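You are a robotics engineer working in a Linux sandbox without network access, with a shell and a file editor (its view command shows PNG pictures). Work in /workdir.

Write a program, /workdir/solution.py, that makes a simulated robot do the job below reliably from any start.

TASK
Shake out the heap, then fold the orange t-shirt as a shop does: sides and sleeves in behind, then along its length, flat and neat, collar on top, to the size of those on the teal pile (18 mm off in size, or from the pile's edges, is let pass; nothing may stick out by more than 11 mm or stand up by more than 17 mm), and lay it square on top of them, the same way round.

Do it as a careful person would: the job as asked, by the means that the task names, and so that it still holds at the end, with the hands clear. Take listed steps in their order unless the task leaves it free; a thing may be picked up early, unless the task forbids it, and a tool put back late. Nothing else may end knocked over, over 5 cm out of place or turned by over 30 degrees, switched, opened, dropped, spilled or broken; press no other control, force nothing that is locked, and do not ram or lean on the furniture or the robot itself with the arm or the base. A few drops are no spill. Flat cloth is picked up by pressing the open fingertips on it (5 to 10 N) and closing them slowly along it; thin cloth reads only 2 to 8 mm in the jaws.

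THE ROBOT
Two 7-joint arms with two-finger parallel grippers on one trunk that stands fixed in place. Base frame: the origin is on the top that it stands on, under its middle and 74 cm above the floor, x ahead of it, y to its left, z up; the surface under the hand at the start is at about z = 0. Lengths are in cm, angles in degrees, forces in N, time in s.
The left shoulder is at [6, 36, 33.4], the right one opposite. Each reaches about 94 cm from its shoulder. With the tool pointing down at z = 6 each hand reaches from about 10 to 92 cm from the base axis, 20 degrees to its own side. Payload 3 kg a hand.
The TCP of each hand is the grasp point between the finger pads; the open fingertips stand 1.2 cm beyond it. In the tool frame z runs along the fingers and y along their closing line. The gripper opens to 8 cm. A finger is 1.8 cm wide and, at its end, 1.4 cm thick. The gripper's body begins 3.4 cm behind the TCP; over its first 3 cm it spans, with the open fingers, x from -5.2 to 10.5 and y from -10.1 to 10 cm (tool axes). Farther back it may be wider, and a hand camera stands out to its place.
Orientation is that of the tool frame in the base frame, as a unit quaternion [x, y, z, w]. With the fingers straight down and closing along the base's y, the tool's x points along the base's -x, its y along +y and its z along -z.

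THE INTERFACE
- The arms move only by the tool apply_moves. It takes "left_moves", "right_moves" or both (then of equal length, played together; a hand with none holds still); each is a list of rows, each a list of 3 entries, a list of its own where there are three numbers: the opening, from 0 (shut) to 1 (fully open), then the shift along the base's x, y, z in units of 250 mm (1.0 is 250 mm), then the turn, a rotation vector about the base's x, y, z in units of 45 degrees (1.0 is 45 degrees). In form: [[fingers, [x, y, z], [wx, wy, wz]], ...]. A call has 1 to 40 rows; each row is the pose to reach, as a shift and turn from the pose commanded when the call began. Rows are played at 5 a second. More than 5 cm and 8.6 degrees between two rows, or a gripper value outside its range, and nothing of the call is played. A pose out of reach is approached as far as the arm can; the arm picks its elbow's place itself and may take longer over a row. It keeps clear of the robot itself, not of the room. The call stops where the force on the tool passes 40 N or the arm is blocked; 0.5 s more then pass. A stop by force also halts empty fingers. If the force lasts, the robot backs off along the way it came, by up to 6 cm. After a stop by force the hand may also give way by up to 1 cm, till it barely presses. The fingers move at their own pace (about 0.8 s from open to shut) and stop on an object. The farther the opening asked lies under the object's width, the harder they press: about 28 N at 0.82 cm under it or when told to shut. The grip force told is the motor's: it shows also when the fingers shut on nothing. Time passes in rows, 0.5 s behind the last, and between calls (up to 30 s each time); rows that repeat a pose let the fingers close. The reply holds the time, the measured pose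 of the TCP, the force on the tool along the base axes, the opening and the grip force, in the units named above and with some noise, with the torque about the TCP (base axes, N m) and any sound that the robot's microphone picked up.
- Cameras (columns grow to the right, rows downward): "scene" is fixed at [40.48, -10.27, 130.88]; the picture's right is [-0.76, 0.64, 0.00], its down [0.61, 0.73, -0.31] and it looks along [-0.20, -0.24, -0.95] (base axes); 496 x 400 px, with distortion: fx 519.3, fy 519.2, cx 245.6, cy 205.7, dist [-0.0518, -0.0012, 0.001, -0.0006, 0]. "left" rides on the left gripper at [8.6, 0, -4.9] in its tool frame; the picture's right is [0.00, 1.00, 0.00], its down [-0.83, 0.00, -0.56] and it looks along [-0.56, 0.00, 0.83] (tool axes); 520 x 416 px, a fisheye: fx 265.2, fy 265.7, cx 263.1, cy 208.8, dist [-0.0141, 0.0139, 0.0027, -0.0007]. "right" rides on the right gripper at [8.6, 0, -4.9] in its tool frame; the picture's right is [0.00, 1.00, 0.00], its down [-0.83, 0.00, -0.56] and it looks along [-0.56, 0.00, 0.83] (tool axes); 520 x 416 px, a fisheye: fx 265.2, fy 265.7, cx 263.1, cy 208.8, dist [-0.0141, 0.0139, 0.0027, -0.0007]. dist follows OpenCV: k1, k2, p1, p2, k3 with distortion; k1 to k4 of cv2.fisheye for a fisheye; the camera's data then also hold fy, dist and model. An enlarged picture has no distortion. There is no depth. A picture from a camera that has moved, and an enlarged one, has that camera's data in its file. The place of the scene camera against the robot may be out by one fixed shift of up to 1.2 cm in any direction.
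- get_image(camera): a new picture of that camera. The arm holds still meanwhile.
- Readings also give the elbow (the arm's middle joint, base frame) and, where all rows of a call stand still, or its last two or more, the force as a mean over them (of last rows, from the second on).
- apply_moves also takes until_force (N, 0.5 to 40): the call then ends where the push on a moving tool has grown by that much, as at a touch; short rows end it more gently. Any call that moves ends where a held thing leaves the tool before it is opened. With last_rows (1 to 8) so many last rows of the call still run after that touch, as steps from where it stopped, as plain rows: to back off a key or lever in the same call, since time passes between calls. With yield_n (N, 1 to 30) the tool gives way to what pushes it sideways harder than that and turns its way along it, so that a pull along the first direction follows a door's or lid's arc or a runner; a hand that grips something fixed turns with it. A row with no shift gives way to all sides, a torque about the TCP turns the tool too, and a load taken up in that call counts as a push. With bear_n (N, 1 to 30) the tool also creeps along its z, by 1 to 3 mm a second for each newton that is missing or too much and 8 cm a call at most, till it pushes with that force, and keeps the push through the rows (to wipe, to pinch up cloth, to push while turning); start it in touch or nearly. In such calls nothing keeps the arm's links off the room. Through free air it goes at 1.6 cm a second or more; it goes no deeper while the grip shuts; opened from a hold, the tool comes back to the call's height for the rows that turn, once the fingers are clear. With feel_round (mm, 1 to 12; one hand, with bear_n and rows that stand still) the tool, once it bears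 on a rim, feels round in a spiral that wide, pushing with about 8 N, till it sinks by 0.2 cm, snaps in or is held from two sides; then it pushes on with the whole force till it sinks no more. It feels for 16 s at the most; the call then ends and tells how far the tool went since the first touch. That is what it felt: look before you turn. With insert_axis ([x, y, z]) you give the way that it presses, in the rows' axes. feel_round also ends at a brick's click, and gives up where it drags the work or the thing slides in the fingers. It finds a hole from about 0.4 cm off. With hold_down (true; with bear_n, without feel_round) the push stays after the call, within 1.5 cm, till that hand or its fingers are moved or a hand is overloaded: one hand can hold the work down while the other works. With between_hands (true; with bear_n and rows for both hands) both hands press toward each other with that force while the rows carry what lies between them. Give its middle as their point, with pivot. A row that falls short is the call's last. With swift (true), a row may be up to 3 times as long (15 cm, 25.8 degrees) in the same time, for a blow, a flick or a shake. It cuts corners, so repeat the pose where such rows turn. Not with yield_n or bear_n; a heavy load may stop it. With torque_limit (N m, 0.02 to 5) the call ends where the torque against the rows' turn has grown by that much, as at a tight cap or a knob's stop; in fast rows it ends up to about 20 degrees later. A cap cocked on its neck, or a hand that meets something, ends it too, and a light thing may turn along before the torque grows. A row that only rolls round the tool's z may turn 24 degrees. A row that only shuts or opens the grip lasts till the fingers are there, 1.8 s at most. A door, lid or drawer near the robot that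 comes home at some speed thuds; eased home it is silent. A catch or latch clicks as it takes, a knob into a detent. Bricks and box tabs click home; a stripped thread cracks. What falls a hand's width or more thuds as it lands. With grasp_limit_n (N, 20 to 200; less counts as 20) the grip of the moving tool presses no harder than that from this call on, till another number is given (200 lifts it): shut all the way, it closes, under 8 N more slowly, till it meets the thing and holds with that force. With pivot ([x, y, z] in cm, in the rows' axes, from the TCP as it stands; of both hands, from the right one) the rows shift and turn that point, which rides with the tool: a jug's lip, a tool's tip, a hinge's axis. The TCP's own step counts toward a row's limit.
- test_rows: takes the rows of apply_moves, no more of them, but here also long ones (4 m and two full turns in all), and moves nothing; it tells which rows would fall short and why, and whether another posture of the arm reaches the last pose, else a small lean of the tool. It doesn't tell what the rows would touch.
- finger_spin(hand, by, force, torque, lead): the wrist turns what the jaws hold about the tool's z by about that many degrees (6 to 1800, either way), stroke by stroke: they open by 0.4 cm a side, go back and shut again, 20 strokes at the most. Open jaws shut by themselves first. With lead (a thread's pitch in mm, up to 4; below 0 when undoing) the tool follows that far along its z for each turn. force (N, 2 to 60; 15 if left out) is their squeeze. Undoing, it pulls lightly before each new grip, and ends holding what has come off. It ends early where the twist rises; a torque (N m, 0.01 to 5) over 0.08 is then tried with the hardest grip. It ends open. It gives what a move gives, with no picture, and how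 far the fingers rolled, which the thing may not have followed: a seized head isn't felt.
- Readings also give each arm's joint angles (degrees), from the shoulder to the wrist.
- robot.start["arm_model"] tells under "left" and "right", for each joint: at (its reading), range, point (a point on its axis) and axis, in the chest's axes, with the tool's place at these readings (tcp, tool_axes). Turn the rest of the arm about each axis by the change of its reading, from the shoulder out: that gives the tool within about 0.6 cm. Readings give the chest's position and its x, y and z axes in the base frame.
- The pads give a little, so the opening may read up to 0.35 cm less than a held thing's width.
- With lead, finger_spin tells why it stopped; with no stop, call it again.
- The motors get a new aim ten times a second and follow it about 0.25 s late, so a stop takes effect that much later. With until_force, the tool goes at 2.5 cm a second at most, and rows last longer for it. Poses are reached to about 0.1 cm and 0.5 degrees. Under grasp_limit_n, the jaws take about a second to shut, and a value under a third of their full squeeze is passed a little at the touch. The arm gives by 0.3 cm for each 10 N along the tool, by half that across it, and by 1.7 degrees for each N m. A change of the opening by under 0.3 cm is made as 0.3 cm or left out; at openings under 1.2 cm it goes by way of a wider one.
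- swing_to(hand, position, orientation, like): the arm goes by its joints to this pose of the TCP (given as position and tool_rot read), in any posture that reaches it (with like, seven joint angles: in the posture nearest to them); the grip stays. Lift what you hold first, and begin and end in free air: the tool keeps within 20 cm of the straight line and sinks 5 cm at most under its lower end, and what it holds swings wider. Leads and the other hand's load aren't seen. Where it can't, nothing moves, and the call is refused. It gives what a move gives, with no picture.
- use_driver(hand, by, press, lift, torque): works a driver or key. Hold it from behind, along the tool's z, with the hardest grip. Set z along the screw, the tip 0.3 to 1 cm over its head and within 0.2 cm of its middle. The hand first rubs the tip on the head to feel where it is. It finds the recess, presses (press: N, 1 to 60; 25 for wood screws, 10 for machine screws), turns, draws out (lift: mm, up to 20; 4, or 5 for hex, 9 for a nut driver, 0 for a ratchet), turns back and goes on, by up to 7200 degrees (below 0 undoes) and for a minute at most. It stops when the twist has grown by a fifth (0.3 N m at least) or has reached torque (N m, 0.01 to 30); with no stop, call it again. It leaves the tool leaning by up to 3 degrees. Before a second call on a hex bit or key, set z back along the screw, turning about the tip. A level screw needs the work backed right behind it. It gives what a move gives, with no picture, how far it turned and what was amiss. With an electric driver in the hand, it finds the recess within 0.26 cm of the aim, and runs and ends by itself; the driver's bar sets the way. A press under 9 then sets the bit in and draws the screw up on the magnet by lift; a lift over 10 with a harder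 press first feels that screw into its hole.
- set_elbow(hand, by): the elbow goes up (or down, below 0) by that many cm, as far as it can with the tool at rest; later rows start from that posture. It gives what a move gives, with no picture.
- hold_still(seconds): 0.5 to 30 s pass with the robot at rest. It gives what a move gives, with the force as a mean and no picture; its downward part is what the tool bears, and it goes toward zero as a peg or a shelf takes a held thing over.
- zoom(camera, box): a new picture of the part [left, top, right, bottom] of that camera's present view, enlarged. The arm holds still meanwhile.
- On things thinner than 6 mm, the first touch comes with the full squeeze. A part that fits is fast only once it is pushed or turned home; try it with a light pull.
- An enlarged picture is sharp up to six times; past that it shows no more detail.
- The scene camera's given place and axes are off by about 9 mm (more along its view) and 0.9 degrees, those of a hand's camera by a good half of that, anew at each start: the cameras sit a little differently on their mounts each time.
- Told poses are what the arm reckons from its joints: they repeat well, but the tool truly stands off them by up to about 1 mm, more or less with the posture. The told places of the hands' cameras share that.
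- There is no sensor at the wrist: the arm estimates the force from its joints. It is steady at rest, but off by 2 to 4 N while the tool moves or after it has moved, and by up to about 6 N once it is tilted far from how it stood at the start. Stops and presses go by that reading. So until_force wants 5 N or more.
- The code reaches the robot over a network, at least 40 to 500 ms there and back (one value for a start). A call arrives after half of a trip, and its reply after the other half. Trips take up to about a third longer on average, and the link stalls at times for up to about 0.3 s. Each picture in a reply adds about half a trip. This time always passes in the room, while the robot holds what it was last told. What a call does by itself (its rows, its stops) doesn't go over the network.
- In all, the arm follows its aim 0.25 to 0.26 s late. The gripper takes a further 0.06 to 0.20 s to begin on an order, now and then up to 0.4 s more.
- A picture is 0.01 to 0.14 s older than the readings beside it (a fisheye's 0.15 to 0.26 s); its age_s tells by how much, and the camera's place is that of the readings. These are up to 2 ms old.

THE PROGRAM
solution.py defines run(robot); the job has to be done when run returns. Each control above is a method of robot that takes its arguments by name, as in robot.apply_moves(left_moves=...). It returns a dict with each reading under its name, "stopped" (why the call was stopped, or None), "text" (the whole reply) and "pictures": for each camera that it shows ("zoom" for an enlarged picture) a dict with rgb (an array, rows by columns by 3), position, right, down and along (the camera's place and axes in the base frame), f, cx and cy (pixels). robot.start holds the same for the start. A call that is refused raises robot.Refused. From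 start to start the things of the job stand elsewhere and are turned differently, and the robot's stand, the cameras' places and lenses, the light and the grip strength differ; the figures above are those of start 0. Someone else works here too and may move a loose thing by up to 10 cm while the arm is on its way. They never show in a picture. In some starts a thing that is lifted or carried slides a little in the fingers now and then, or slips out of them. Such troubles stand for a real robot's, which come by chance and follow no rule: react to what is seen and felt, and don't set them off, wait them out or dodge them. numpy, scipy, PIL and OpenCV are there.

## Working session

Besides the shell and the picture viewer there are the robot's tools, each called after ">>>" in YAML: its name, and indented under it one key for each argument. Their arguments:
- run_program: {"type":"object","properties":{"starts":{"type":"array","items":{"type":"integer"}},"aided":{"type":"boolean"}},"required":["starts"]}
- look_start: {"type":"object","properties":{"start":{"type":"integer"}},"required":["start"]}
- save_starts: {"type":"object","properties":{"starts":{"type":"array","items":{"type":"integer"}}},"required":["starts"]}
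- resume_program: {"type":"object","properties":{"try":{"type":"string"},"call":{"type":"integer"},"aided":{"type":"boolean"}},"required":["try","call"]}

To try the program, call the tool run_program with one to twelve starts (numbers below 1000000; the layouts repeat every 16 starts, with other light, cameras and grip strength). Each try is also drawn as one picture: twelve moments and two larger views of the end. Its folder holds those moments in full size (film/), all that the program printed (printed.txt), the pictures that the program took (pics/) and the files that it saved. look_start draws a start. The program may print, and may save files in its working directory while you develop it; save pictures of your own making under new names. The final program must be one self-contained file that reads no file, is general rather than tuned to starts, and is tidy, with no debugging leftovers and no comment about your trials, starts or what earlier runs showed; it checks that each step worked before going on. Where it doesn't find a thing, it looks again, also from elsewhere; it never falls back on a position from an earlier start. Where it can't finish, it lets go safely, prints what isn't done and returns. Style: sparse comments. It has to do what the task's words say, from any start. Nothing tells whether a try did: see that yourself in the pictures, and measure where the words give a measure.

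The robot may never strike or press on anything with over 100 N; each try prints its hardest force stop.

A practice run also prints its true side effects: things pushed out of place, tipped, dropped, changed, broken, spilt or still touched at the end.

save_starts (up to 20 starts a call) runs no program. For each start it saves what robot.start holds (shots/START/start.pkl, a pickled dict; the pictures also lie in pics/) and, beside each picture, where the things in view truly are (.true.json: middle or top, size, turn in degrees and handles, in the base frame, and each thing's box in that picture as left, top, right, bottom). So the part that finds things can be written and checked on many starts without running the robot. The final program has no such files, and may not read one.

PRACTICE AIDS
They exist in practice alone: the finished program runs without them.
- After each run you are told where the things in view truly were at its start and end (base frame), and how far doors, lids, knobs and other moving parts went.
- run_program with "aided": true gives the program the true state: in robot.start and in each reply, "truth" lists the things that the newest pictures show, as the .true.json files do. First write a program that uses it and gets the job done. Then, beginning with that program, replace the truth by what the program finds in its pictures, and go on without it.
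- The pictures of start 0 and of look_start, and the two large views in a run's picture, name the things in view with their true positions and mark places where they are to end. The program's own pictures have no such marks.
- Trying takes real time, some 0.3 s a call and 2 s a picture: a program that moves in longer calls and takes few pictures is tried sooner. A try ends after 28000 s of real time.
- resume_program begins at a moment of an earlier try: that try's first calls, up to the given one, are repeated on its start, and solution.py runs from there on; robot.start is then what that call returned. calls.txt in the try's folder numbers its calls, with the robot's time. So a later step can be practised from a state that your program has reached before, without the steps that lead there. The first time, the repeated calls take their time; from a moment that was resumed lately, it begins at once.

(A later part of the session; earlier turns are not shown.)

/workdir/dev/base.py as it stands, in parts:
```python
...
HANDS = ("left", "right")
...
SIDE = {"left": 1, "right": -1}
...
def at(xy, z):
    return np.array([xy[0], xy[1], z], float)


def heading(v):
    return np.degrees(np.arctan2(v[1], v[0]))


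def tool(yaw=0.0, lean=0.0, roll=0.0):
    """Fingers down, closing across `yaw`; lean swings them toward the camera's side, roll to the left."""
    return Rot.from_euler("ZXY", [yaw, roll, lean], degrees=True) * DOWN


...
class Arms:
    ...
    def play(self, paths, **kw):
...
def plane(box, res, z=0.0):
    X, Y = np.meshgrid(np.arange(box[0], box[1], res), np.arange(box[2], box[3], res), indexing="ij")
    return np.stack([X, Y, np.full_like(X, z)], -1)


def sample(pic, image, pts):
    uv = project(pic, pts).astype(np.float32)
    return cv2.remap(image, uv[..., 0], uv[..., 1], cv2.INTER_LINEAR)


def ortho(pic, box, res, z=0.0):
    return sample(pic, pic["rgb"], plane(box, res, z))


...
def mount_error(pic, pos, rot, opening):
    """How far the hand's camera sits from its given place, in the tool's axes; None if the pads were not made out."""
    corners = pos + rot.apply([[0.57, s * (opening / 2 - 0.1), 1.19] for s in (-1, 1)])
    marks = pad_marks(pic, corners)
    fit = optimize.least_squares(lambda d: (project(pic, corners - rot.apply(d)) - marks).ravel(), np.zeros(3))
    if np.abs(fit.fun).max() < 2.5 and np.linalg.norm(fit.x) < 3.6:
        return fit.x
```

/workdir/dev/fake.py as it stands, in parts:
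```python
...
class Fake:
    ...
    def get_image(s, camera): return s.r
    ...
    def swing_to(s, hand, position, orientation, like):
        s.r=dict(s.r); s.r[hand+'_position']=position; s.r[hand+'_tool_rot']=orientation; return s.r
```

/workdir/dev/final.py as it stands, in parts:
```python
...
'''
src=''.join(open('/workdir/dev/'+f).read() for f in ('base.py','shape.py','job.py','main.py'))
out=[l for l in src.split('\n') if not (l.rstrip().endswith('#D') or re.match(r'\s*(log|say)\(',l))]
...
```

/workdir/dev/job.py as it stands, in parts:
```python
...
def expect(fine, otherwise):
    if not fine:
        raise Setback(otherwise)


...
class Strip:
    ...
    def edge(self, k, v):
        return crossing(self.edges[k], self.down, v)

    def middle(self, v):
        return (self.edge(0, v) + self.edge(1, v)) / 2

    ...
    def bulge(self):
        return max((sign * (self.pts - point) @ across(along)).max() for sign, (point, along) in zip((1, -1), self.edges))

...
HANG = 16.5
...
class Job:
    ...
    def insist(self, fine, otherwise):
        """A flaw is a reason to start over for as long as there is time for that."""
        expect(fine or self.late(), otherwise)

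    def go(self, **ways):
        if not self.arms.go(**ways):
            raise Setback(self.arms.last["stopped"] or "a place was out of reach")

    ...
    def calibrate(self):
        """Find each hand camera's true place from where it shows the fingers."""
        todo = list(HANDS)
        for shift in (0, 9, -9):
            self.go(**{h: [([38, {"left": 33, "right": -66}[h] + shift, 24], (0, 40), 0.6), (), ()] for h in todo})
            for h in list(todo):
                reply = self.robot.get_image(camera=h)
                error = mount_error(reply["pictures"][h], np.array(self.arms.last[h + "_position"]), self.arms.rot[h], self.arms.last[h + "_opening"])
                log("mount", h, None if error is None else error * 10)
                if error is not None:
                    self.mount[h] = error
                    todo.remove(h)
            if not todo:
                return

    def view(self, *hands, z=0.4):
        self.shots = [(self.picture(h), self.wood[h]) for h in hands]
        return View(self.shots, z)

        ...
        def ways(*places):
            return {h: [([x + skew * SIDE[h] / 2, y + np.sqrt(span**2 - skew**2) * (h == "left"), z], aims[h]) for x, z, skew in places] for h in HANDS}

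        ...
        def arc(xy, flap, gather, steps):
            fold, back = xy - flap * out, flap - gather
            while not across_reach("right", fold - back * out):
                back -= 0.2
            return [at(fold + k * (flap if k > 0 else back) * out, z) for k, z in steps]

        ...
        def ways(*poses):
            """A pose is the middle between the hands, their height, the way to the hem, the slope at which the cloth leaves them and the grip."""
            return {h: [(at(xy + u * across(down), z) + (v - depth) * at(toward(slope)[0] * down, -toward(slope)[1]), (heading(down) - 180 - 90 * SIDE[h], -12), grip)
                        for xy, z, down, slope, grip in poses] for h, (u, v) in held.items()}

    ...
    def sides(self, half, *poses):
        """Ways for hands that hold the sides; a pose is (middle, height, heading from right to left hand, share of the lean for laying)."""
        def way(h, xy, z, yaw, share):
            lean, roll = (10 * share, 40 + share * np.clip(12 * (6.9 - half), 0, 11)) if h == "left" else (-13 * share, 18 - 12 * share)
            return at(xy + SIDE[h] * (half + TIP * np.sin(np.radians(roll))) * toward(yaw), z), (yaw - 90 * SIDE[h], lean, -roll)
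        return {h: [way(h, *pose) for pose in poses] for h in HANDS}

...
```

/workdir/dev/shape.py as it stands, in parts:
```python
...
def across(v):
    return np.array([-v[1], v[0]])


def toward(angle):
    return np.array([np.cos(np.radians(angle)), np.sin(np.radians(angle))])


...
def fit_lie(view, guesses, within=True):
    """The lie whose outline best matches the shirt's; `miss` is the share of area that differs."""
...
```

```bash
cd /workdir; sed -n 801,1190p solution.py
```

```text
        span, aims = np.clip(length - 10, 32, 44), {h: (FACING[h], 0) for h in HANDS}
        self.go(**{h: [([40, 27 + span * SIDE[h] / 2, 38], aims[h])] for h in HANDS})
        self.lay_inward(aims, span, 20, max(self.pile_left + 1.5, 11), 16.5, 22, 7)
        self.release(*HANDS, opening=0.5)

    def lay_inward(self, aims, span, doubt, y, x_right, x_left, shake):
        """Hang the shirt taut between both hands, shake it and draw it in over the table's edge."""
        def ways(*places):
            return {h: [([x + skew * SIDE[h] / 2, y + np.sqrt(span**2 - skew**2) * (h == "left"), z], aims[h]) for x, z, skew in places] for h in HANDS}

        self.go(**ways((44, 38, 0), *[(49, 45, 0)] * 4))
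        span = self.tighten(doubt)
        self.go(**ways((49, 45, 0)))
        self.shake(*HANDS, depth=shake)
        x_left = max(x_left, SHOULDER["left"][0] + np.sqrt(max(0, 25**2 - (y + span - SHOULDER["left"][1]) ** 2)))
        x, skew, out = (x_right + x_left) / 2, x_left - x_right, self.front + 7
        self.go(step=3.5, **ways((out, 45, 0), (out, 14, 0), (out, 14, 0), (x + 5, 6, skew), (x, 3, skew)))

    def collar_y(self):
        return max(self.pile_left + 5, 13.5)

    def lay_open(self, right, left):
        """Hold the shirt by one side and lay it out flat, collar to the right."""
        self.take(0.46, right=right, left=left)
        self.lift(*HANDS)
        turn = 90 - heading(left[0] - right[0])
        aims = {"right": (np.clip(right[1][0] + turn, -20, 110), 0), "left": (np.clip(left[1][0] + 30, -90, 100), 0)}
        self.lay_inward(aims, self.span() - 1, 12, self.collar_y() + 4.3, 22, 17.5, 11)
        self.release(*HANDS)

    def far_half(self, view):
        """The lie of the shirt, judged by the part that was drawn in last."""
        within = (view.xy[..., 0] > 26) & (view.xy[..., 0] < self.front - 0.3)
        lie = fit_lie(view, [[x, view.xy[view.shirt][:, 1].mean(), a, 1, 0] for x in (25, 29, 33, 37) for a in (80, 90)], within)
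        return lie

    def face_up(self, lie):
        return neckline(self.zoom(self.shots[0][0], lie.place([0, 3]), 10), lie.place([0, 0]), lie.down, 0.5) > 0.65

    def far_corner(self, view, lie):
        return peak(view.xy[view.shirt], lie.place(HEM * [-1, 1]), lie.down - lie.side, 7)

    def flip(self, view, lie):
        """Lift the shirt by the far fold line and lay it face down with that side folded in."""
        pts, corner = view.xy[view.shirt], self.far_corner(view, lie)
        upper = fit_lie(view, [lie.q], np.all(lie.cut(view.xy) < [4, 24], -1) & (view.xy[..., 0] < self.front - 0.3))
        a, b = upper.place([-self.width / 2, 2.5]), corner + (HEM[0] - self.width / 2 - 1.05) * lie.side
        down = unit(b - a)
        top, hem = ends(pts, a, down)
        top = top + 2.0 * down
        aims = {"right": pinch_aim("right", top, heading(down)), "left": (heading(down) - 90, 0)}
        self.go(right=[(at(top, 12.4), aims["right"], 0.5)], left=[(at(hem, 12.4), aims["left"], 0.5)])
        for opening in (4.3, 4.8, 5.3):
            self.take_edges({"left": (hem, -down, aims["left"][0])}, opening, (4.5, 5.5), gap=opening - 3.5)
            if self.arms.last["left_opening"] > 0.2:
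                break
            self.release("left", opening=0.5, away=(0, 1, 0))
        else:
            raise Setback("the fingers would not take both layers of the hem")
        self.pinched["left"] = hem - 3.5 * down, np.zeros(2)
        self.take(above=6, right=(top, aims["right"]))
        self.lift(*HANDS)
        aims = {h: (aims[h][0] + 83 - heading(down), 0) for h in HANDS}
        self.lay_inward(aims, self.span() - 1, 8, self.collar_y() + 3.5, 16.5, 21.5, 5)
        self.release(*HANDS)

    def half_folded(self, view):
        """The lie of the shirt if it is flat with the near side folded in, else None."""
        y = view.xy[view.shirt][:, 1].mean()
        lie = fit_lie(view, [[x, y, a, 1, 0, -7, 18 - x] for x in (26, 29, 32) for a in (76, 83, 90)], view.xy[..., 0] < self.front - 0.3)
        top, hem = lie.depth(lie.unfolded([[0, 2], [0, LENGTH]])) - self.width / 2
        gaps = [np.linalg.norm(view.xy[view.shirt] - p, axis=1).min() for p in lie.place([NECK, NECK * [-1, 1], HEM * [-1, 1]])]
        even = -2.4 < top < 1.4 and -3.4 < hem < 1.1 and -2.3 < top - hem < 2.9
        if even and lie.miss < 0.033 and max(gaps[:2]) < 0.8 and gaps[2] < 1.3 or lie.miss < 0.045 and self.late():
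            return lie

    def next_move(self, view, last, fresh):
        """Choose a move and its grips; a shirt that is not `fresh` has been laid out too often and is shaken anew."""
        if last in (self.flip, self.lay_open):
            lie = self.far_half(view)
            if lie.miss < 0.085 and last == self.lay_open and self.face_up(lie):
                return self.flip, view, lie
            if lie.miss < 0.17 and fresh:
                right = self.known_grip(view, lie, "right", SHOULDER_GRIP * [-1, 1])
                left = self.grip_at("left", snap(view, self.far_corner(view, lie), 1.3, self.front), -90)
                if right and left:
                    return self.lay_open, right, left
        if view.area() > 550:
            lie = fit_lie(view, folded_guesses(view))
            if lie.miss < 0.125 and (move := fresh and self.by_side(view, lie) or self.by_tip(view, lie)):
                return move
        return self.spread, *self.any_grip(view)

    def open_out(self, view):
        """Work the shirt until it lies flat and face down, collar to the right, with the near side folded in."""
        done, layings = None, 0
        for _ in range(11):
            done, *how = self.next_move(view, done, layings < 4)
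            layings = 0 if done == self.spread else layings + 1
            try:
                done(*how)
            except Setback as why:
                print("Taking the shirt up anew:", why)
                self.put_down()
                done = None
            view = self.look()
            if done == self.flip and (lie := self.half_folded(view)):
                return view, lie
        raise Setback("the shirt would not lie flat")

    def fold_outer(self, view, lie):
        """Turn the far side in by its sleeve and its hem."""
        out = lie.fold[0]
        down = across(out)
        pts = view.xy[view.shirt]
        seam = lie.place([[-u, 4.5 + 0.62 * (u - 16)] for u in np.arange(25, 17, -0.25)])
        along = unit(seam[0] - seam[-1])
        inward = across(along)
        sleeve = ends(pts, seam[np.argmax(seam[:, 0] < self.front - 2)], inward)[0]
        hem = ends(pts, self.far_corner(view, lie) - 1.8 * down, -out)[0]
        yaw = {"left": heading(-down), "right": heading(along)}
        self.go(right=[(at(sleeve, 12), (yaw["right"], 0), 0.35)], left=[(at(hem, 12), (yaw["left"], 0), 0.4)])
        self.take_edges({"left": (hem, -out, yaw["left"])}, 3.2, (5.5, 6.5), gap=0.8)
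        if not self.holds("left"):
            self.take(0.45, above=4, left=(hem - 1.2 * out, (yaw["left"], 0)))
        self.take(0.325, above=6, right=(sleeve + 0.9 * inward, (yaw["right"], 0)))
        sleeve, hem = sleeve + 2.2 * inward, hem - 2.4 * out
        flap = {"right": lie.depth(sleeve) - self.width + 1.3, "left": lie.depth(hem) - self.width + 1.75}

        def arc(xy, flap, gather, steps):
            fold, back = xy - flap * out, flap - gather
            while not across_reach("right", fold - back * out):
                back -= 0.2
            return [at(fold + k * (flap if k > 0 else back) * out, z) for k, z in steps]

        right = arc(sleeve, flap["right"], 2.2, ((0.65, 6), (0.1, 9.5), (-0.55, 9), (-1, 7.5)))
        left = arc(hem, flap["left"], 0.6, [(k, 1.6 + z * flap["left"]) for k, z in ((0.5, 0.6), (0, 0.9), (-0.6, 0.72), (-1, 0.46))])
        turn = 2 * (heading(down) - yaw["right"])
        self.go(step=2.5, turn=8.4, left=[(p,) for p in left], right=[(p, (yaw["right"] + turn * share, 0)) for p, share in zip(right, (0.15, 0.5, 0.85, 1))])
        self.release(*HANDS, opening=0.55, away=[2, -3, 4])
        s = Strip(self.look(0.9), LEFTWARD)
        top, bottom = s.width(s.top + 4) - self.width, s.width(s.bottom - 2) - self.width
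        expect(max(abs(top), abs(bottom), abs(s.bottom - s.top - LENGTH), s.bulge()) < 5, "the far side did not fold in")
        self.insist(-2.8 < top < 0.3 and -4 < bottom < 0.3 and s.bottom - s.top > LENGTH - 0.8 and s.bulge() < 1.3, "the sides did not fold in evenly")
        return s

    def stereo(self, xy, half, z):
        """Two close pictures from a little apart."""
        pics = []
        for shift in (0, 8):
            self.go(left=[(self.arms.pos["left"] + [0, shift, 0],), (), ()])
            self.shots = [(self.picture("left"), self.wood["left"])]
            pics.append(self.zoom(self.shots[0][0], xy, half, z))
        return pics

    def take_edges(self, spots, opening, rolls, lean=0, gap=0.3):
        """Hold an edge down with one finger and push it up with the other, which skims the table; a spot is (edge, inward, yaw)."""
        arms = self.arms

        def pose(h, width, roll):
            edge, inward, yaw = spots[h]
            s = np.sign(across(toward(yaw)) @ inward)
            rot = tool(yaw, lean, s * roll)
            pad, heel = rot.apply([0, s * width / 2, TIP]), rot.apply([[x, -s * (width / 2 + 1.4), TIP] for x in (-0.9, 0.9)])
            return at(edge + inward * (opening - gap) - pad[:2], -heel[:, 2].min() - 0.05), (yaw, lean, s * roll)

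        first = {h: pose(h, opening, rolls[0]) for h in spots}
        self.go(**{h: [(p + [0, 0, 3], aim, opening / 8), (p + [0, 0, 1],), (p,), ()] for h, (p, aim) in first.items()})
        steps = list(zip(np.linspace(opening, 2, 5), np.linspace(*rolls, 5)))[1:]
        rows = {h: [(pose(h, w, r)[0], tool(*pose(h, w, r)[1]), w / 8) for w, r in steps] for h in spots}
        for h in spots:
            rows[h] += [(rows[h][-1][0] + at(0.3 * spots[h][1], 0.05), rows[h][-1][1], 0)] * 3
            arms.aim[h] = np.array(pose(h, *steps[-1])[1])
        if not arms.play(rows):
            arms.play({h: [(arms.pos[h], arms.rot[h], 0)] * 2 for h in spots})

    def take_shoulders(self, s):
        """Gives where each hand holds the shirt: how far beside its middle and how far below the neck."""
        arms = self.arms
        v = s.top + 3
        u = inner = s.width(v) / 2 - 2.6
        while not across_reach("right", s.middle(v) + inner * s.side):
            inner -= 0.2
        edges = {"right": s.end(v, inner, 0), "left": s.end(v, -u, 0)}
        yaws = {"left": heading(-s.side) - 180, "right": heading(-s.side)}
        arms.swing("left", [50, 33, 18], (-180, -12), [-81, 20, 84, 138, -23, 55, -159])
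        arms.swing("right", [30, 8, 20], (0, -12), [12, 15, 51, 128, -35, 42, 87])
        self.go(left=[(at(edges["left"] + [4, 2], 13), (yaws["left"], -12), 0.5)], right=[(at(edges["right"] - [0, 3], 12), (yaws["right"], -12), 0.5)])
        self.take_edges({h: (edges[h], s.down, yaws[h]) for h in HANDS}, 3.8, (4.5, 5.5), -12)
        self.go(**{h: [(arms.pos[h] + [0, 0, 2.5],), ()] for h in HANDS})
        empty = [h for h in HANDS if not self.holds(h)]
        if empty:
            self.take(0.7, 0.7, 4, 10, **{h: (edges[h] + 3 * s.down, (yaws[h], -12)) for h in empty})
            self.lift(*empty, by=2.5)
        held = {h: edges[h] + (5.8 if h in empty else 3.5) * s.down for h in HANDS}
        return {h: np.array([(held[h] - s.middle(v)) @ s.side, held[h] @ s.down - s.neck]) for h in HANDS}

    def hem_half(self, down):
        """The middle of the hem and the direction of the part that lies on the table, each side seen by its own hand."""
        seen = {h: self.shirt_below(h, 0.5) for h in HANDS}
        for _ in range(2):
            edges, hem = {}, []
            for h, pts in seen.items():
                pts = pts[pts @ down > (pts @ down).max() - 14]
                point, along = edges[h] = edge_line(pts, down, -SIDE[h], (0.5, 3))
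                hem.append(ends(pts, point + 2.5 * SIDE[h] * across(down), along)[1] @ down)
            corners = [crossing(line, down, np.mean(hem)) for line in edges.values()]
            down = unit(edges["left"][1] + edges["right"][1])
        self.lower_edges = edges
        return np.mean(corners, 0), down

    def fold_length(self, s):
        """Draw the shoulders toward the pile, lay them over onto the hem and stroke the collar flat."""
        arms = self.arms
        held = self.take_shoulders(s)
        depth = np.mean([v for _, v in held.values()])

        def ways(*poses):
            """A pose is the middle between the hands, their height, the way to the hem, the slope at which the cloth leaves them and the grip."""
            return {h: [(at(xy + u * across(down), z) + (v - depth) * at(toward(slope)[0] * down, -toward(slope)[1]), (heading(down) - 180 - 90 * SIDE[h], -12), grip)
                        for xy, z, down, slope, grip in poses] for h, (u, v) in held.items()}

        down, start, high = toward(97), s.middle(s.neck + depth), LENGTH / 2 - 0.4 - depth
        hem = np.array([35.3, 28]) + np.array([0.3, 1]) * max(self.pile_left - 5, 0)
        draw = [(start + [4, 0], 13, s.down, 30, 0), ([hem[0] + 6.2, max(hem[1] - 12, start[1])], 25, toward(105), 50, 0)]
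        draw += [(hem - down * (39.5 - depth), 22, down, 60, 0)] * 2 + [(hem - down * 22, high, down, 90, 0)] * 3
        if not arms.go(step=2.5, **ways(*draw)):
            self.go(step=1.5, **ways(*draw[1:]))
        expect(all(self.holds(h) for h in HANDS), "the shirt slipped from the fingers")
        hem, down = self.hem_half(down)
        end = hem + (0.8 - depth) * down
        self.go(step=2, **ways((end - 16.5 * down, high - 2, down, 100, 0), *[(end - 7.5 * down, 0.55 * high, down, 135, 0)] * 3))
        hem, down = self.hem_half(down)
        neck = hem + 0.8 * down
        end = neck - depth * down
        self.go(step=2, **ways((end - 1.5 * down, 4.6, down, 180, 0), (end, 3.4, down, 180, 0)))
        arms.go(step=1.5, **ways(*[(end + d * down + [x, 0], z, down, 180, grip) for d, x, z, grip in ((0, 0, 3.4, 0.15), (1.8, 0, 4.1, 0.55), (6, 0, 4.2, 0.55), (6, 1.5, 8, 0.55))]))
        expect(all(arms.last[h + "_opening"] > 2 for h in HANDS), "the fingers did not let go")
        arms.go(step=2.5, **{h: [(at(neck + d * down - 5.4 * SIDE[h] * across(down), z), (heading(down) - 180 - 90 * SIDE[h], -20), 0.2)
                                 for d, z in ((-9, 8), (-9, 4.1), (-4, 3.8), (2.4, 3.6), (2.8, 7))] for h in HANDS})
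        arms.go(right=[([arms.pos["right"][0], arms.pos["right"][1] - 14, 9],)])
        arms.go(left=[(arms.pos["left"] + [5, 0, 8],), ([50, 36, 30], (-130, 0), 0.5)], right=[(arms.pos["right"] + [0, -8, 8],), ([36, -28, 30], (30, 0), 0.5)])
        return self.folded(down)

    def folded(self, down):
        """Measure the folded shirt where it lies."""
        self.arms.swing("left", [42, self.centre[1] + 12, 46], (0, 22), [-35, -17, 0, 113, 1, 106, 4])
        self.find_pile(self.centre[1])
        view = View(self.shots, 1.4)
        expect(view.area() > 300, "the folded shirt is not where it was")
        s = Strip(view, down, (2.5, 6))
        s.fold = np.median([s.end(s.top + 3, u, 0) @ s.down for u in np.linspace(-9, 9, 7)])
        usual, most = rim(s.pts, s.middle(s.fold), -s.down)
        s.length = most[2]
        expect(abs(s.length - self.length) < 5, "the shirt did not fold along its length")
        self.insist(-2 < most[1] + most[3] - self.width < 1.5 and np.all((most - usual)[[0, 1, 3]] < 1.1) and -2.6 < s.length - self.length < 1.8, "the halves did not meet evenly")
        return s

    def side_edge(self, hand, point, down):
        """Where the folded shirt's side lies beneath a hand that hovers over it."""
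        view = self.view(hand, z=0.7)
        outward = -SIDE[hand] * across(down)
        pts = view.xy[view.shirt & ndimage.binary_dilation(view.table, iterations=2)] - point
        v, u = pts @ down, pts @ outward
        near = [(b, u[k].max()) for b in np.arange(-5, 3.1, 0.5) if (k := (np.abs(v - b) < 0.25) & (np.abs(u) < 2.5)).any()]
        expect(len(near) > 4, "the folded shirt is not where it was")
        slope, offset = stats.siegelslopes(*np.array(near).T[::-1])
        return point + outward * (offset + RES / 2)

    def sides(self, half, *poses):
        """Ways for hands that hold the sides; a pose is (middle, height, heading from right to left hand, share of the lean for laying)."""
        def way(h, xy, z, yaw, share):
            lean, roll = (10 * share, 40 + share * np.clip(12 * (6.9 - half), 0, 11)) if h == "left" else (-13 * share, 18 - 12 * share)
            return at(xy + SIDE[h] * (half + TIP * np.sin(np.radians(roll))) * toward(yaw), z), (yaw - 90 * SIDE[h], lean, -roll)
        return {h: [way(h, *pose) for pose in poses] for h in HANDS}

    def take_sides(self, s):
        """Pinch both halves of the folded shirt at its two sides; gives the fingertips' places and the shirt's middle between them."""
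        arms = self.arms
        v, yaw = s.fold + HANG, heading(-s.side)
        edge, tips = {"right": s.edge(0, v), "left": s.edge(1, v)}, {}
        self.go(left=[(at(edge["left"] + [6, 6], 26), (yaw - 90, 0, -10), 0.5)], right=[([34, -4, 28], (yaw + 90, 0, -10), 0.5)])
        for h in HANDS:
            inward, aim = SIDE[h] * s.side, (yaw - 90 * SIDE[h], 0, -12)
            for least, thick in ((3.9, 0.5), (4.6, 0.46), (5.2, 0.4)):
                self.go(**{h: [(at(edge[h] - inward, 11), aim, 0.5)] * int(arms.pos[h][2] > 11) + [(at(edge[h], 7), aim, 0.5), (), ()]})
                edge[h] = self.side_edge(h, edge[h], s.down)
                overhang = (crossing(self.lower_edges[h], s.down, v) - edge[h]) @ inward
                opening = min(least + np.clip(overhang, 0, 1.2), 5.6)
                self.take_edges({h: (edge[h], inward, aim[0])}, opening, (46 / opening, 18))
                tips[h], gap = (arms.pos[h] + arms.rot[h].apply([0, 0, TIP]))[:2], arms.last[h + "_opening"]
                self.go(**{h: [(arms.pos[h] + [0, 0, 2],), ()]})
                if gap > thick and arms.last[h + "_opening"] > gap - 0.15:
                    break
                self.go(step=1.5, **{h: [(arms.pos[h] - at(1.2 * inward, 1.3),), (None, None, 0.4), (arms.pos[h] + at(-2 * inward, 1),)]})
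            else:
                raise Setback("the fingers would not take both halves")
            if h == "left":
                self.go(left=[(at(tips[h], 5.2), (aim[0], 0, -40))])
        return tips, (edge["left"] + edge["right"]) / 2

    def stack(self, s):
        """Carry the folded shirt by its sides and lay it on the pile, fold first."""
        arms, along, top = self.arms, self.along, PILE_TOP
        tips, middle = self.take_sides(s)
        start, half = (tips["left"] + tips["right"]) / 2, np.linalg.norm(tips["left"] - tips["right"]) / 2
        first, last = heading(-s.side), heading(along) + 90
        over = self.centre + across(along) * ((middle - start) @ s.side + 0.1) + along * (self.length / 2 - 0.9)
        clear, end = start - 14 * s.down, over - along * (HANG - 1)
        carry = [(start, 5.5, first, 0), (start - 2 * s.down, 10, first, 0), (start - 9 * s.down, 19, first, 0), (clear, 26, first, 0)]
        carry += [(clear + (over - clear) * t, 26, first + (last - first) * t, 0.4 * t) for t in (0.25, 0.5, 0.75, 1, 1, 1)]
        self.go(step=2.5, turn=6, near=16, **self.sides(half, *carry))
        if arms.last["right_elbow"][2] < 57:
            arms.last = self.robot.set_elbow(hand="right", by=25)
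        expect(all(self.holds(h) for h in HANDS), "the shirt slipped from the fingers")
        arms.go(step=1.8, near=16, **self.sides(half, (over, top + HANG + 1.5, last, 0.5), (end + along * 4.5, top + 8.5, last, 0.9),
                                                (end + along * 0.5, top + 5, last, 1), (end, top + 2.8, last, 1)))
        expect(arms.pos["left"][2] < top + 6, "the shirt could not be laid down on the pile")
        arms.go(step=1, near=16, **{h: [(arms.pos[h] + at(SIDE[h] * out * across(along), up), None, 0.35) for out, up in ((0.6, 0), (1.5, 1), (1.5, 3))] for h in HANDS})
        arms.go(near=16, **{h: [(arms.pos[h] + [3, SIDE[h], 5],), (arms.pos[h] + [14, 2 * SIDE[h], 12],)] for h in HANDS})
        self.settle(right=([40, -56, 38], (60, 0)), left=([45, 10, 38], (-10, 10)))

    def inspect(self):
        """Look down on the pile; gives what is amiss with the shirt's outline, and places on its top with their heights."""
        centre, along = self.centre, self.along
        self.settle(60, left=(at(centre + [8, -4], 40), (0, 25), 1))
        pics = self.stereo(centre, 17, PILE_TOP + 1)
        view = View(self.shots, PILE_TOP + 1.6)
        expect(view.area() > 300, "the shirt is not on the pile")
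        usual, most = rim(view.xy[view.shirt], centre, along)
        xy, heights = relief(*pics, centre, PILE_TOP + 2.4)
        inside = np.all((xy - centre) @ np.array([along, across(along), -along, -across(along)]).T < usual - [0.9, 1.1, 1.9, 1.1], -1)
        expect(inside.any(), "the shirt is not on the pile")
        beyond = most - np.array([self.length, self.width] * 2) / 2
        collar = neckline(pics[0], centre - most[2] * along, along, PILE_TOP + 2)
        checks = {"its size is off": max(np.abs(beyond[:2] + beyond[2:])) > 1.8,
                  "it is not square on the pile": max(np.abs(beyond)) > 1.8 or view.pile.sum() * RES**2 > 35,
                  "a part sticks out": max(most - usual) > 1.1,
                  "its collar does not show where the pile's does": collar < 0.65}
        return [flaw for flaw, found in checks.items() if found], xy[inside], heights[inside]

    def pat(self, xy, heights):
        """Press the highest places down with the fingertips."""
        arms, along = self.arms, self.along
        above, spots, left = max(heights.max() + 2, PILE_TOP + 6), [], heights > min(PILE_TOP + 3.4, np.median(heights) + 1)
        while left.any() and len(spots) < 12:
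            spots.append(xy[np.argmax(heights * left)])
            left &= np.any(np.abs((xy - spots[-1]) @ np.c_[along, across(along)]) > [4, 2.5], 1)
        spots.sort(key=lambda p: heading(p - self.centre))
        if arms.go(left=[(at(spots[0], PILE_TOP + 14), (heading(along) - 90, 0), 0.32)]):
            arms.go(left=[(at(p, z),) for p in spots for z in (above, PILE_TOP + 3.4, PILE_TOP + 2.3, PILE_TOP + 2.3, above)])
            arms.go(left=[(at(arms.pos["left"], PILE_TOP + 14),)])

    def finish(self):
        """Pat the shirt on the pile flat; gives what is amiss with it then."""
        flaws, xy, heights = self.inspect()
        for _ in range(3):
            if heights.max() < min(PILE_TOP + 3.7, np.median(heights) + 1.3) or len(flaws) > 1:
                break
            self.pat(xy, heights)
            flaws, xy, heights = self.inspect()
        return flaws + ["a part stands up"] * int(heights.max() > min(PILE_TOP + 4.6, np.median(heights) + 1.8))

    def work(self):
        """Gives what is left undone."""
        view = self.survey()
        while True:
            try:
                self.stack(self.fold_length(self.fold_outer(*self.open_out(view))))
                flaws = self.finish()
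            except (Setback, self.robot.Refused) as why:
                self.put_down()
                flaws = [str(why)]
            if not flaws or self.late():
                return flaws
            print("Starting over:", "; ".join(flaws))
            view = self.look()


def run(robot):
    job = Job(robot)
    try:
        undone = job.work()
    except (Setback, robot.Refused) as why:
        job.put_down()
        undone = [str(why)]
    print("Not done: " + "; ".join(undone) if undone else "The shirt lies folded on the pile.")
```

```bash
cd /workdir; cp solution.py /tmp/w/final_before_tidy.py; mkdir -p /tmp/w/bak; cp dev/{base,shape,job,main}.py /tmp/w/bak/; awk 'length>132 {print FILENAME":"FNR": "length": "$0}' solution.py; grep -n "ortho\|^# ---" dev/base.py dev/shape.py dev/job.py dev/main.py; cat dev/dry_head.py; cat dev/smoke.py
```

```text
solution.py:134: 142:             self.last = self.robot.swing_to(hand=hand, position=[float(v) for v in pos], orientation=tool(*aim).as_quat().tolist(), like=like)
solution.py:225: 140: HALF_CUT = np.array([[0, 1.3], [3, 1.0], [5.65, 0], [6.8, 1.0], [16, 4.5], [27.3, 11.5], [21.5, 21], [17.4, 19.6], [16.6, 47.4], [0, 47.4]])
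solution.py:363: 140:     """How well the deep seam of a front collar shows below about this middle of the neck, from 0 to 1; only one half of it is looked at."""
solution.py:574: 150:                 error = mount_error(reply["pictures"][h], np.array(self.arms.last[h + "_position"]), self.arms.rot[h], self.arms.last[h + "_opening"])
solution.py:626: 141:             self.go(**{h: [(at(xy, top + above), aim, opening), (at(xy, top + 4),), (at(xy, top + 1.7),)] for h, (xy, aim) in spots.items()})
solution.py:652: 136:             expect(arms.play({"left": [(arms.pos["left"] + [0, 2, 0], arms.rot["left"], 0)] * 4}), "the cloth slipped from the fingers")
solution.py:677: 138:             arms.go(**{h: [(arms.pos[h] - middle + p,) for p in (at(middle, max(middle[2], 25)), [39, y, 25], [39, y, 4])] for h in held})
solution.py:755: 145:         pts = pts[np.all(np.abs((pts - self.centre) @ np.c_[self.along, across(self.along)]) < [self.length / 2 - 2.5, self.width / 2 - 2.5], 1)]
solution.py:809: 152:             return {h: [([x + skew * SIDE[h] / 2, y + np.sqrt(span**2 - skew**2) * (h == "left"), z], aims[h]) for x, z, skew in places] for h in HANDS}
solution.py:870: 138:         lie = fit_lie(view, [[x, y, a, 1, 0, -7, 18 - x] for x in (26, 29, 32) for a in (76, 83, 90)], view.xy[..., 0] < self.front - 0.3)
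solution.py:937: 134:         left = arc(hem, flap["left"], 0.6, [(k, 1.6 + z * flap["left"]) for k, z in ((0.5, 0.6), (0, 0.9), (-0.6, 0.72), (-1, 0.46))])
solution.py:939: 158:         self.go(step=2.5, turn=8.4, left=[(p,) for p in left], right=[(p, (yaw["right"] + turn * share, 0)) for p, share in zip(right, (0.15, 0.5, 0.85, 1))])
solution.py:944: 151:         self.insist(-2.8 < top < 0.3 and -4 < bottom < 0.3 and s.bottom - s.top > LENGTH - 0.8 and s.bulge() < 1.3, "the sides did not fold in evenly")
solution.py:988: 152:         self.go(left=[(at(edges["left"] + [4, 2], 13), (yaws["left"], -12), 0.5)], right=[(at(edges["right"] - [0, 3], 12), (yaws["right"], -12), 0.5)])
solution.py:1019: 146:             """A pose is the middle between the hands, their height, the way to the hem, the slope at which the cloth leaves them and the grip."""
solution.py:1020: 166:             return {h: [(at(xy + u * across(down), z) + (v - depth) * at(toward(slope)[0] * down, -toward(slope)[1]), (heading(down) - 180 - 90 * SIDE[h], -12), grip)
solution.py:1037: 183:         arms.go(step=1.5, **ways(*[(end + d * down + [x, 0], z, down, 180, grip) for d, x, z, grip in ((0, 0, 3.4, 0.15), (1.8, 0, 4.1, 0.55), (6, 0, 4.2, 0.55), (6, 1.5, 8, 0.55))]))
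solution.py:1039: 136:         arms.go(step=2.5, **{h: [(at(neck + d * down - 5.4 * SIDE[h] * across(down), z), (heading(down) - 180 - 90 * SIDE[h], -20), 0.2)
solution.py:1042: 161:         arms.go(left=[(arms.pos["left"] + [5, 0, 8],), ([50, 36, 30], (-130, 0), 0.5)], right=[(arms.pos["right"] + [0, -8, 8],), ([36, -28, 30], (30, 0), 0.5)])
solution.py:1056: 180:         self.insist(-2 < most[1] + most[3] - self.width < 1.5 and np.all((most - usual)[[0, 1, 3]] < 1.1) and -2.6 < s.length - self.length < 1.8, "the halves did not meet evenly")
solution.py:1071: 140:         """Ways for hands that hold the sides; a pose is (middle, height, heading from right to left hand, share of the lean for laying)."""
solution.py:1073: 136:             lean, roll = (10 * share, 40 + share * np.clip(12 * (6.9 - half), 0, 11)) if h == "left" else (-13 * share, 18 - 12 * share)
solution.py:1078: 135:         """Pinch both halves of the folded shirt at its two sides; gives the fingertips' places and the shirt's middle between them."""
solution.py:1086: 136:                 self.go(**{h: [(at(edge[h] - inward, 11), aim, 0.5)] * int(arms.pos[h][2] > 11) + [(at(edge[h], 7), aim, 0.5), (), ()]})
solution.py:1095: 138:                 self.go(step=1.5, **{h: [(arms.pos[h] - at(1.2 * inward, 1.3),), (None, None, 0.4), (arms.pos[h] + at(-2 * inward, 1),)]})
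solution.py:1110: 135:         carry = [(start, 5.5, first, 0), (start - 2 * s.down, 10, first, 0), (start - 9 * s.down, 19, first, 0), (clear, 26, first, 0)]
solution.py:1116: 133:         arms.go(step=1.8, near=16, **self.sides(half, (over, top + HANG + 1.5, last, 0.5), (end + along * 4.5, top + 8.5, last, 0.9),
solution.py:1119: 169:         arms.go(step=1, near=16, **{h: [(arms.pos[h] + at(SIDE[h] * out * across(along), up), None, 0.35) for out, up in ((0.6, 0), (1.5, 1), (1.5, 3))] for h in HANDS})
solution.py:1132: 134:         inside = np.all((xy - centre) @ np.array([along, across(along), -along, -across(along)]).T < usual - [0.9, 1.1, 1.9, 1.1], -1)
dev/base.py:172:def ortho(pic, box, res, z=0.0):
dev/shape.py:3:# ---------------------------------------------------------------- the shirt's cut


def pretend(job):
    global View
    xy = plane(BOX, RES)[..., :2]
    def lie(q): return Lie(q).outside(xy.reshape(-1, 2)).reshape(xy.shape[:2]) < 0
    def rect(x0, x1, y0, y1): return (xy[..., 0] > x0) & (xy[..., 0] < x1) & (xy[..., 1] > y0) & (xy[..., 1] < y1)
    L = Lie([25, 33, 130, 1, 0]); a, b = L.unfolded([[27.3, 11.5], [-16.6, 47.4]]); n = across(unit(b - a)); n *= np.sign(n @ (L.origin - a))
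    def stage(k):
        y = getattr(job, "pile_left", 0) + 4.5; yh = max(y + 18, 28)
        return dict(survey=lambda: rect(28, 40, -75, -65), spread=lambda: rect(33, 43, 18, 33), diag=lambda: lie([25, 33, 130, 1, 0, heading(n), (a - L.q[:2]) @ n]), lay_open=lambda: lie([31.5, 36, 88, 1, 0]),
                    flip=lambda: lie([27.6, 36.5, 83, 1, 0, -7, -10.2]), fold_outer=lambda: lie([27.6, 36.5, 83, 1, 0, -7, -10.2]) & (Lie([27.6, 36.5, 83, 1, 0, -7, -10.2]).depth(xy) < 20.5),
                    fold_length=lambda: rect(27.5, 48.5, yh - 20, yh + 4), stack=lambda: np.all(np.abs((xy - job.centre) @ np.c_[job.along, across(job.along)]) < [12, 10.7], -1))[k]()
    cur = ["survey"]
    def wrap(name):
        f = getattr(job, name)
        def g(*a, **k):
            cur[0] = name; r = f(*a, **k)
            if name == "spread": cur[0] = "diag"
            return r
        g.__name__ = name
        setattr(job, name, g)
    for k in ("spread", "lay_open", "flip", "fold_outer", "fold_length", "stack"): wrap(k)
    Real = View
    class View(Real):
        def __init__(v, shots, z=0.4):
            Real.__init__(v, shots, z)
            top = (xy[..., 0] < 52.3) & (xy[..., 1] < 71) & (xy[..., 1] > -88)
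            v.shirt = stage(cur[0]) & top; v.table = top & ~v.shirt & ~v.pile
    job.hem_half = lambda down: (np.array([37.3, max(job.pile_left + 22.5, 28) + 0.0]), down)
    job.lower_edges = {"left": (np.array([47.5, 20]), toward(90)), "right": (np.array([28., 20]), toward(90))}
    job.side_edge = lambda h, p, d: p
    f = job.inspect
    count = [0]
    def inspect():
        flaws, xy, h = f(); count[0] += 1
        return [], xy, 7 + (count[0] < 2) * np.linalg.norm(xy - job.centre, axis=1) / 10
    job.inspect = inspect
    job.hang_length = lambda w: 53; job.face_up = lambda l: True
    job.holds = lambda h: job.arms.grip[h] == 0
    def pinch(hands, force): job.arms.play({h: [(job.arms.pos[h], job.arms.rot[h], 0)] for h in hands})
    job.arms.pinch = pinch
    t = job.tighten
    job.tighten = lambda most: t(most * 0.45)
import sys,os; sys.path.insert(0,'/workdir/dev'); os.makedirs('/tmp/w',exist_ok=True); os.chdir('/tmp/w')
import fake, numpy as np, viz
D='/workdir/runs/043_start32/pics/'
for k in map(int,sys.argv[1:] or [0]):
    ns={}; exec(open('/workdir/solution.py').read(),ns)
    ns['mount_error']=lambda *a: np.zeros(3)
    ns['layout']=lambda r:k; ns['LOG']=open('log.txt','w')
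    r=fake.Fake(0); r.set_elbow=lambda **k: r.r
    def pic(camera):
        p=viz.loadpic(D+'134_left.png'); p['position']=p['position']+[0,(r.r['left_position'][1]%1)*0.01+1e-3*r.r['time_s'],0]
        return dict(r.r,pictures={camera:p})
    def zoom(camera,box):
        p=viz.loadpic(D+'135_zoom.png'); p['position']=p['position']+[0,1e-4*r.r['time_s'],0]
        return {'pictures':{'zoom':p}}
    r.get_image=pic; r.zoom=zoom
    ns['run'](r); print(k,'time',round(r.r['time_s']))
```

```bash
cd /workdir/dev; cat > /tmp/w/tidy.py <<'EOF'
import re
files={f:open('/workdir/dev/'+f).read() for f in ('base.py','shape.py','job.py','main.py')}
def sub(a,b):
    hits=[f for f in files if a in files[f]]
    assert len(hits)==1 and files[hits[0]].count(a)==1,(hits,a)
    files[hits[0]]=files[hits[0]].replace(a,b)
sub('def ortho(pic, box, res, z=0.0):\n    return sample(pic, pic["rgb"], plane(box, res, z))','def ortho(pic, box, res, z=0.0):  #D\n    return sample(pic, pic["rgb"], plane(box, res, z))  #D')
sub("# ---------------------------------------------------------------- the shirt's cut\n# u runs across the shirt from its middle, v down it from the line of the neck points.",
    "# The shirt's cut: u runs across it from its middle, v down it from the line of the neck points.")
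sub('''swing_to(hand=hand, position=[float(v) for v in pos], orientation=tool(*aim).as_quat().tolist(), like=like)''',
    '''swing_to(hand=hand, position=[float(v) for v in pos],
                                            orientation=tool(*aim).as_quat().tolist(), like=like)''')
sub('''[27.3, 11.5], [21.5, 21], [17.4''','''[27.3, 11.5],
                     [21.5, 21], [17.4''')
sub('''"""How well the deep seam of a front collar shows below about this middle of the neck, from 0 to 1; only one half of it is looked at."""''',
    '''"""How well, from 0 to 1, half of a front collar's deep seam shows below about this middle of the neck."""''')
sub('''                reply = self.robot.get_image(camera=h)
                error = mount_error(reply["pictures"][h], np.array(self.arms.last[h + "_position"]), self.arms.rot[h], self.arms.last[h + "_opening"])''',
    '''                reply, last = self.robot.get_image(camera=h), self.arms.last
                error = mount_error(reply["pictures"][h], np.array(last[h + "_position"]), self.arms.rot[h], last[h + "_opening"])''')
sub('''(at(xy, top + 1.7),)] for h, (xy, aim) in spots.items()})''','''(at(xy, top + 1.7),)]
                       for h, (xy, aim) in spots.items()})''')
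sub('''            expect(arms.play({"left": [(arms.pos["left"] + [0, 2, 0], arms.rot["left"], 0)] * 4}), "the cloth slipped from the fingers")''',
    '''            rows = [(arms.pos["left"] + [0, 2, 0], arms.rot["left"], 0)] * 4
            expect(arms.play({"left": rows}), "the cloth slipped from the fingers")''')
sub('''            arms.go(**{h: [(arms.pos[h] - middle + p,) for p in (at(middle, max(middle[2], 25)), [39, y, 25], [39, y, 4])] for h in held})''',
    '''            way = at(middle, max(middle[2], 25)), [39, y, 25], [39, y, 4]
            arms.go(**{h: [(arms.pos[h] - middle + p,) for p in way] for h in held})''')
sub('''        pts = pts[np.all(np.abs((pts - self.centre) @ np.c_[self.along, across(self.along)]) < [self.length / 2 - 2.5, self.width / 2 - 2.5], 1)]''',
    '''        off = np.abs((pts - self.centre) @ np.c_[self.along, across(self.along)])
        pts = pts[np.all(off < [self.length / 2 - 2.5, self.width / 2 - 2.5], 1)]''')
sub('''* (h == "left"), z], aims[h]) for x, z, skew in places] for h in HANDS}''','''* (h == "left"), z], aims[h])
                        for x, z, skew in places] for h in HANDS}''')
sub('''        lie = fit_lie(view, [[x, y, a, 1, 0, -7, 18 - x] for x in (26, 29, 32) for a in (76, 83, 90)], view.xy[..., 0] < self.front - 0.3)''',
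    '''        guesses = [[x, y, a, 1, 0, -7, 18 - x] for x in (26, 29, 32) for a in (76, 83, 90)]
        lie = fit_lie(view, guesses, view.xy[..., 0] < self.front - 0.3)''')
sub('''        left = arc(hem, flap["left"], 0.6, [(k, 1.6 + z * flap["left"]) for k, z in ((0.5, 0.6), (0, 0.9), (-0.6, 0.72), (-1, 0.46))])''',
    '''        steps = [(k, 1.6 + z * flap["left"]) for k, z in ((0.5, 0.6), (0, 0.9), (-0.6, 0.72), (-1, 0.46))]
        left = arc(hem, flap["left"], 0.6, steps)''')
sub('''left=[(p,) for p in left], right=[(p, (yaw["right"]''','''left=[(p,) for p in left],
                right=[(p, (yaw["right"]''')
sub('''and s.bulge() < 1.3, "the sides did not fold in evenly")''','''and s.bulge() < 1.3,
                    "the sides did not fold in evenly")''')
sub('''(yaws["left"], -12), 0.5)], right=[(at(edges["right"]''','''(yaws["left"], -12), 0.5)],
                right=[(at(edges["right"]''')
sub('''"""A pose is the middle between the hands, their height, the way to the hem, the slope at which the cloth leaves them and the grip."""''',
    '''"""A pose is (middle between the hands, height, way to the hem, slope at which the cloth leaves them, grip)."""''')
sub('''-toward(slope)[1]), (heading(down) - 180 - 90 * SIDE[h], -12), grip)
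''','''-toward(slope)[1]),
                         (heading(down) - 180 - 90 * SIDE[h], -12), grip)
''')
sub('''        arms.go(step=1.5, **ways(*[(end + d * down + [x, 0], z, down, 180, grip) for d, x, z, grip in ((0, 0, 3.4, 0.15), (1.8, 0, 4.1, 0.55), (6, 0, 4.2, 0.55), (6, 1.5, 8, 0.55))]))''',
    '''        slide_off = (0, 0, 3.4, 0.15), (1.8, 0, 4.1, 0.55), (6, 0, 4.2, 0.55), (6, 1.5, 8, 0.55)
        arms.go(step=1.5, **ways(*[(end + d * down + [x, 0], z, down, 180, grip) for d, x, z, grip in slide_off]))''')
sub('''across(down), z), (heading(down) - 180 - 90 * SIDE[h], -20), 0.2)
''','''across(down), z),
                                  (heading(down) - 180 - 90 * SIDE[h], -20), 0.2)
''')
sub('''(-130, 0), 0.5)], right=[(arms.pos["right"] + [0, -8, 8]''','''(-130, 0), 0.5)],
                right=[(arms.pos["right"] + [0, -8, 8]''')
sub('''        self.insist(-2 < most[1] + most[3] - self.width < 1.5 and np.all((most - usual)[[0, 1, 3]] < 1.1) and -2.6 < s.length - self.length < 1.8, "the halves did not meet evenly")''',
    '''        sized = -2 < most[1] + most[3] - self.width < 1.5 and -2.6 < s.length - self.length < 1.8
        self.insist(sized and np.all((most - usual)[[0, 1, 3]] < 1.1), "the halves did not meet evenly")''')
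sub('''        slope, offset = stats.siegelslopes(*np.array(near).T[::-1])''','''        offset = stats.siegelslopes(*np.array(near).T[::-1])[1]''')
sub('''"""Ways for hands that hold the sides; a pose is (middle, height, heading from right to left hand, share of the lean for laying)."""''',
    '''"""Ways for hands that hold the sides; a pose is (middle, height, heading from right to left hand, share of the lean)."""''')
sub('''            lean, roll = (10 * share, 40 + share * np.clip(12 * (6.9 - half), 0, 11)) if h == "left" else (-13 * share, 18 - 12 * share)
''','''            lean, roll = {"left": (10 * share, 40 + share * np.clip(12 * (6.9 - half), 0, 11)),
                          "right": (-13 * share, 18 - 12 * share)}[h]
''')
sub('''"""Pinch both halves of the folded shirt at its two sides; gives the fingertips' places and the shirt's middle between them."""''',
    '''"""Pinch both halves of the folded shirt at its sides; gives the fingertips' places and the shirt's middle there."""''')
sub('''                self.go(**{h: [(at(edge[h] - inward, 11), aim, 0.5)] * int(arms.pos[h][2] > 11) + [(at(edge[h], 7), aim, 0.5), (), ()]})''',
    '''                approach = [(at(edge[h] - inward, 11), aim, 0.5)] if arms.pos[h][2] > 11 else []
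                self.go(**{h: approach + [(at(edge[h], 7), aim, 0.5), (), ()]})''')
sub('''(None, None, 0.4), (arms.pos[h] + at(-2 * inward, 1),)]})''','''(None, None, 0.4),
                                         (arms.pos[h] + at(-2 * inward, 1),)]})''')
sub('''        carry = [(start, 5.5, first, 0), (start - 2 * s.down, 10, first, 0), (start - 9 * s.down, 19, first, 0), (clear, 26, first, 0)]''',
    '''        carry = [(start - back * s.down, z, first, 0) for back, z in ((0, 5.5), (2, 10), (9, 19), (14, 26))]''')
sub('''        arms.go(step=1.8, near=16, **self.sides(half, (over, top + HANG + 1.5, last, 0.5), (end + along * 4.5, top + 8.5, last, 0.9),
                                                (end + along * 0.5, top + 5, last, 1), (end, top + 2.8, last, 1)))''',
    '''        lay = [(over, top + HANG + 1.5, last, 0.5), (end + along * 4.5, top + 8.5, last, 0.9),
               (end + along * 0.5, top + 5, last, 1), (end, top + 2.8, last, 1)]
        arms.go(step=1.8, near=16, **self.sides(half, *lay))''')
sub('''up), None, 0.35) for out, up in ((0.6, 0)''','''up), None, 0.35)
                                        for out, up in ((0.6, 0)''')
sub('''        inside = np.all((xy - centre) @ np.array([along, across(along), -along, -across(along)]).T < usual - [0.9, 1.1, 1.9, 1.1], -1)''',
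    '''        outward = np.array([along, across(along), -along, -across(along)]).T
        inside = np.all((xy - centre) @ outward < usual - [0.9, 1.1, 1.9, 1.1], -1)''')
for f,s in files.items(): open('/workdir/dev/'+f,'w').write(s)
EOF
python /tmp/w/tidy.py && grep -n "far_half" -A6 job.py | head -12; grep -n "log(\|say(\|#D" job.py main.py base.py shape.py | cut -c1-200
```

```text
442:    def far_half(self, view):
443-        """The lie of the shirt, judged by the part that was drawn in last."""
444-        within = (view.xy[..., 0] > 26) & (view.xy[..., 0] < self.front - 0.3)
445-        lie = fit_lie(view, [[x, view.xy[view.shirt][:, 1].mean(), a, 1, 0] for x in (25, 29, 33, 37) for a in (80, 90)], within)
446-        log("far half", lie.q, "miss", lie.miss)
447-        return lie
448-
--
496:            lie = self.far_half(view)
497-            if lie.miss < 0.085 and last == self.lay_open and self.face_up(lie):
498-                return self.flip, view, lie
499-            if lie.miss < 0.17 and fresh:
job.py:165:                log("mount", h, None if error is None else error * 10)
job.py:190:                log("posture", h, arms.last[h + "_joint angles"])
job.py:221:            say(arms.last, "pinch %.2f %d" % (opening, force))
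job.py:234:        say(arms.last, "lifted")
job.py:252:        log("taut", np.linalg.norm(arms.pos["left"] - arms.pos["right"]), pull)
job.py:265:        say(arms.last, "put down", True)
job.py:296:        log("front", self.front, "pile left", self.pile_left)
job.py:311:            log("pile", np.array(centre), np.array(size), heading(along * np.sign(scores[0] - scores[1])) + 90, np.array(scores) * 10)
job.py:376:                    log("two hands", top, low, right, left)
job.py:384:                    log("tip", hand, tip)
job.py:390:        log("spread from", hand, xy, grip[1], top)
job.py:399:        log("length", length)
job.py:406:        log("tail", tip, xy)
job.py:419:        log("span", span)
job.py:424:        say(self.arms.last, "shaken")
job.py:428:        say(self.arms.last, "laid", True)
job.py:446:        log("far half", lie.q, "miss", lie.miss)
job.py:460:        log("corner", corner, lie.cut(corner), lie.cut(a))
job.py:465:        log("flip grips", top, hem, aims)
job.py:488:        log("half folded", lie.q, "miss", round(lie.miss * 1000), "fold at", np.array([top, hem]) + self.width / 2, "gaps", np.array(gaps))
job.py:506:            log("lie", lie.q, "miss", lie.miss)
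job.py:517:            log("MOVE", done.__name__, self.arms.last["time_s"])
job.py:522:                log("setback", why)
job.py:540:        log("sleeve", sleeve, lie.cut(sleeve), lie.depth(sleeve), "hem", hem, lie.cut(hem), lie.depth(hem))
job.py:562:        say(self.arms.last, "outer")
job.py:566:        log("strip", s.width(s.top + 4), s.width(s.bottom - 2), "length", s.bottom - s.top, "heading", heading(s.down), "ends", s.middle(s.top), s.middle(s.bottom), "bulge", s.bulge())
job.py:567:        self.zoom(self.shots[0][0], s.middle(s.top + 24), 26, 1)  #D
job.py:595:        say(arms.last, "down")
job.py:603:        say(arms.last, "edge")
job.py:620:        say(arms.last, "up")
job.py:626:        log("shoulders", edges, u, inner, empty)
job.py:640:        log("hem", np.array(corners), np.array(hem), [round(heading(e[1]), 1) for e in edges.values()], np.linalg.norm(corners[0] - corners[1]))
job.py:649:        log("held", held)
job.py:671:        say(arms.last, "folded", True)
job.py:678:        say(arms.last, "stroked", True)
job.py:694:        log("bundle", s.width(s.top + 2), s.width(s.top + 17), s.bottom - s.fold, heading(s.down), s.middle(s.fold), "usual", usual, "most", most)
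job.py:695:        self.zoom(self.shots[0][0], s.middle(s.top + 12), 16, 1)  #D
job.py:710:        log("side", hand, offset, slope, len(near))
job.py:735:                log("overhang", h, overhang, opening)
job.py:739:                say(arms.last, "up")
job.py:740:                self.picture(h)  #D
job.py:762:        say(arms.last, "over", True)
job.py:770:        say(arms.last, "stacked", True)
job.py:790:        log("END usual", usual, "most", most, "h50", np.median(heights[inside]), "max", heights[inside].max(), "neck", collar, "teal", view.pile.sum() * RES**2, "t", self.arms.last["time_s"
job.py:805:        log("pat", np.array(spots))
job.py:808:            say(arms.last, "patted", True)
job.py:834:            log("REDO", flaws)
main.py:10:    except Exception:  #D
main.py:11:        import traceback  #D
main.py:12:        log(traceback.format_exc())  #D
main.py:13:        undone = ["CRASH"]  #D
main.py:14:    log("RESULT", undone, job.arms.last["time_s"])
base.py:72:        if time.time() - T0 > CAP: raise TimeoutError("cap")  #D
base.py:87:                say(self.last, "SHORT", True)
base.py:133:            log("swing refused", hand)
base.py:137:        say(self.last, "swing", True)
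base.py:173:def ortho(pic, box, res, z=0.0):  #D
base.py:174:    return sample(pic, pic["rgb"], plane(box, res, z))  #D
base.py:178:    log = np.log(cv2.GaussianBlur(pic["rgb"].astype(np.float32), (0, 0), 0.8) + 3)
base.py:201:    red = np.log(pic["rgb"][..., 0] + 8.0)
shape.py:151:        grey = ndimage.gaussian_filter(np.log(sample(pic, pic["rgb"], np.dstack([xy, np.full_like(U, z)])).sum(2) + 10.0), 1.6)
shape.py:170:        g = np.log(sample(pic, pic["rgb"], P).sum(2, dtype=np.float32) + 10)
```

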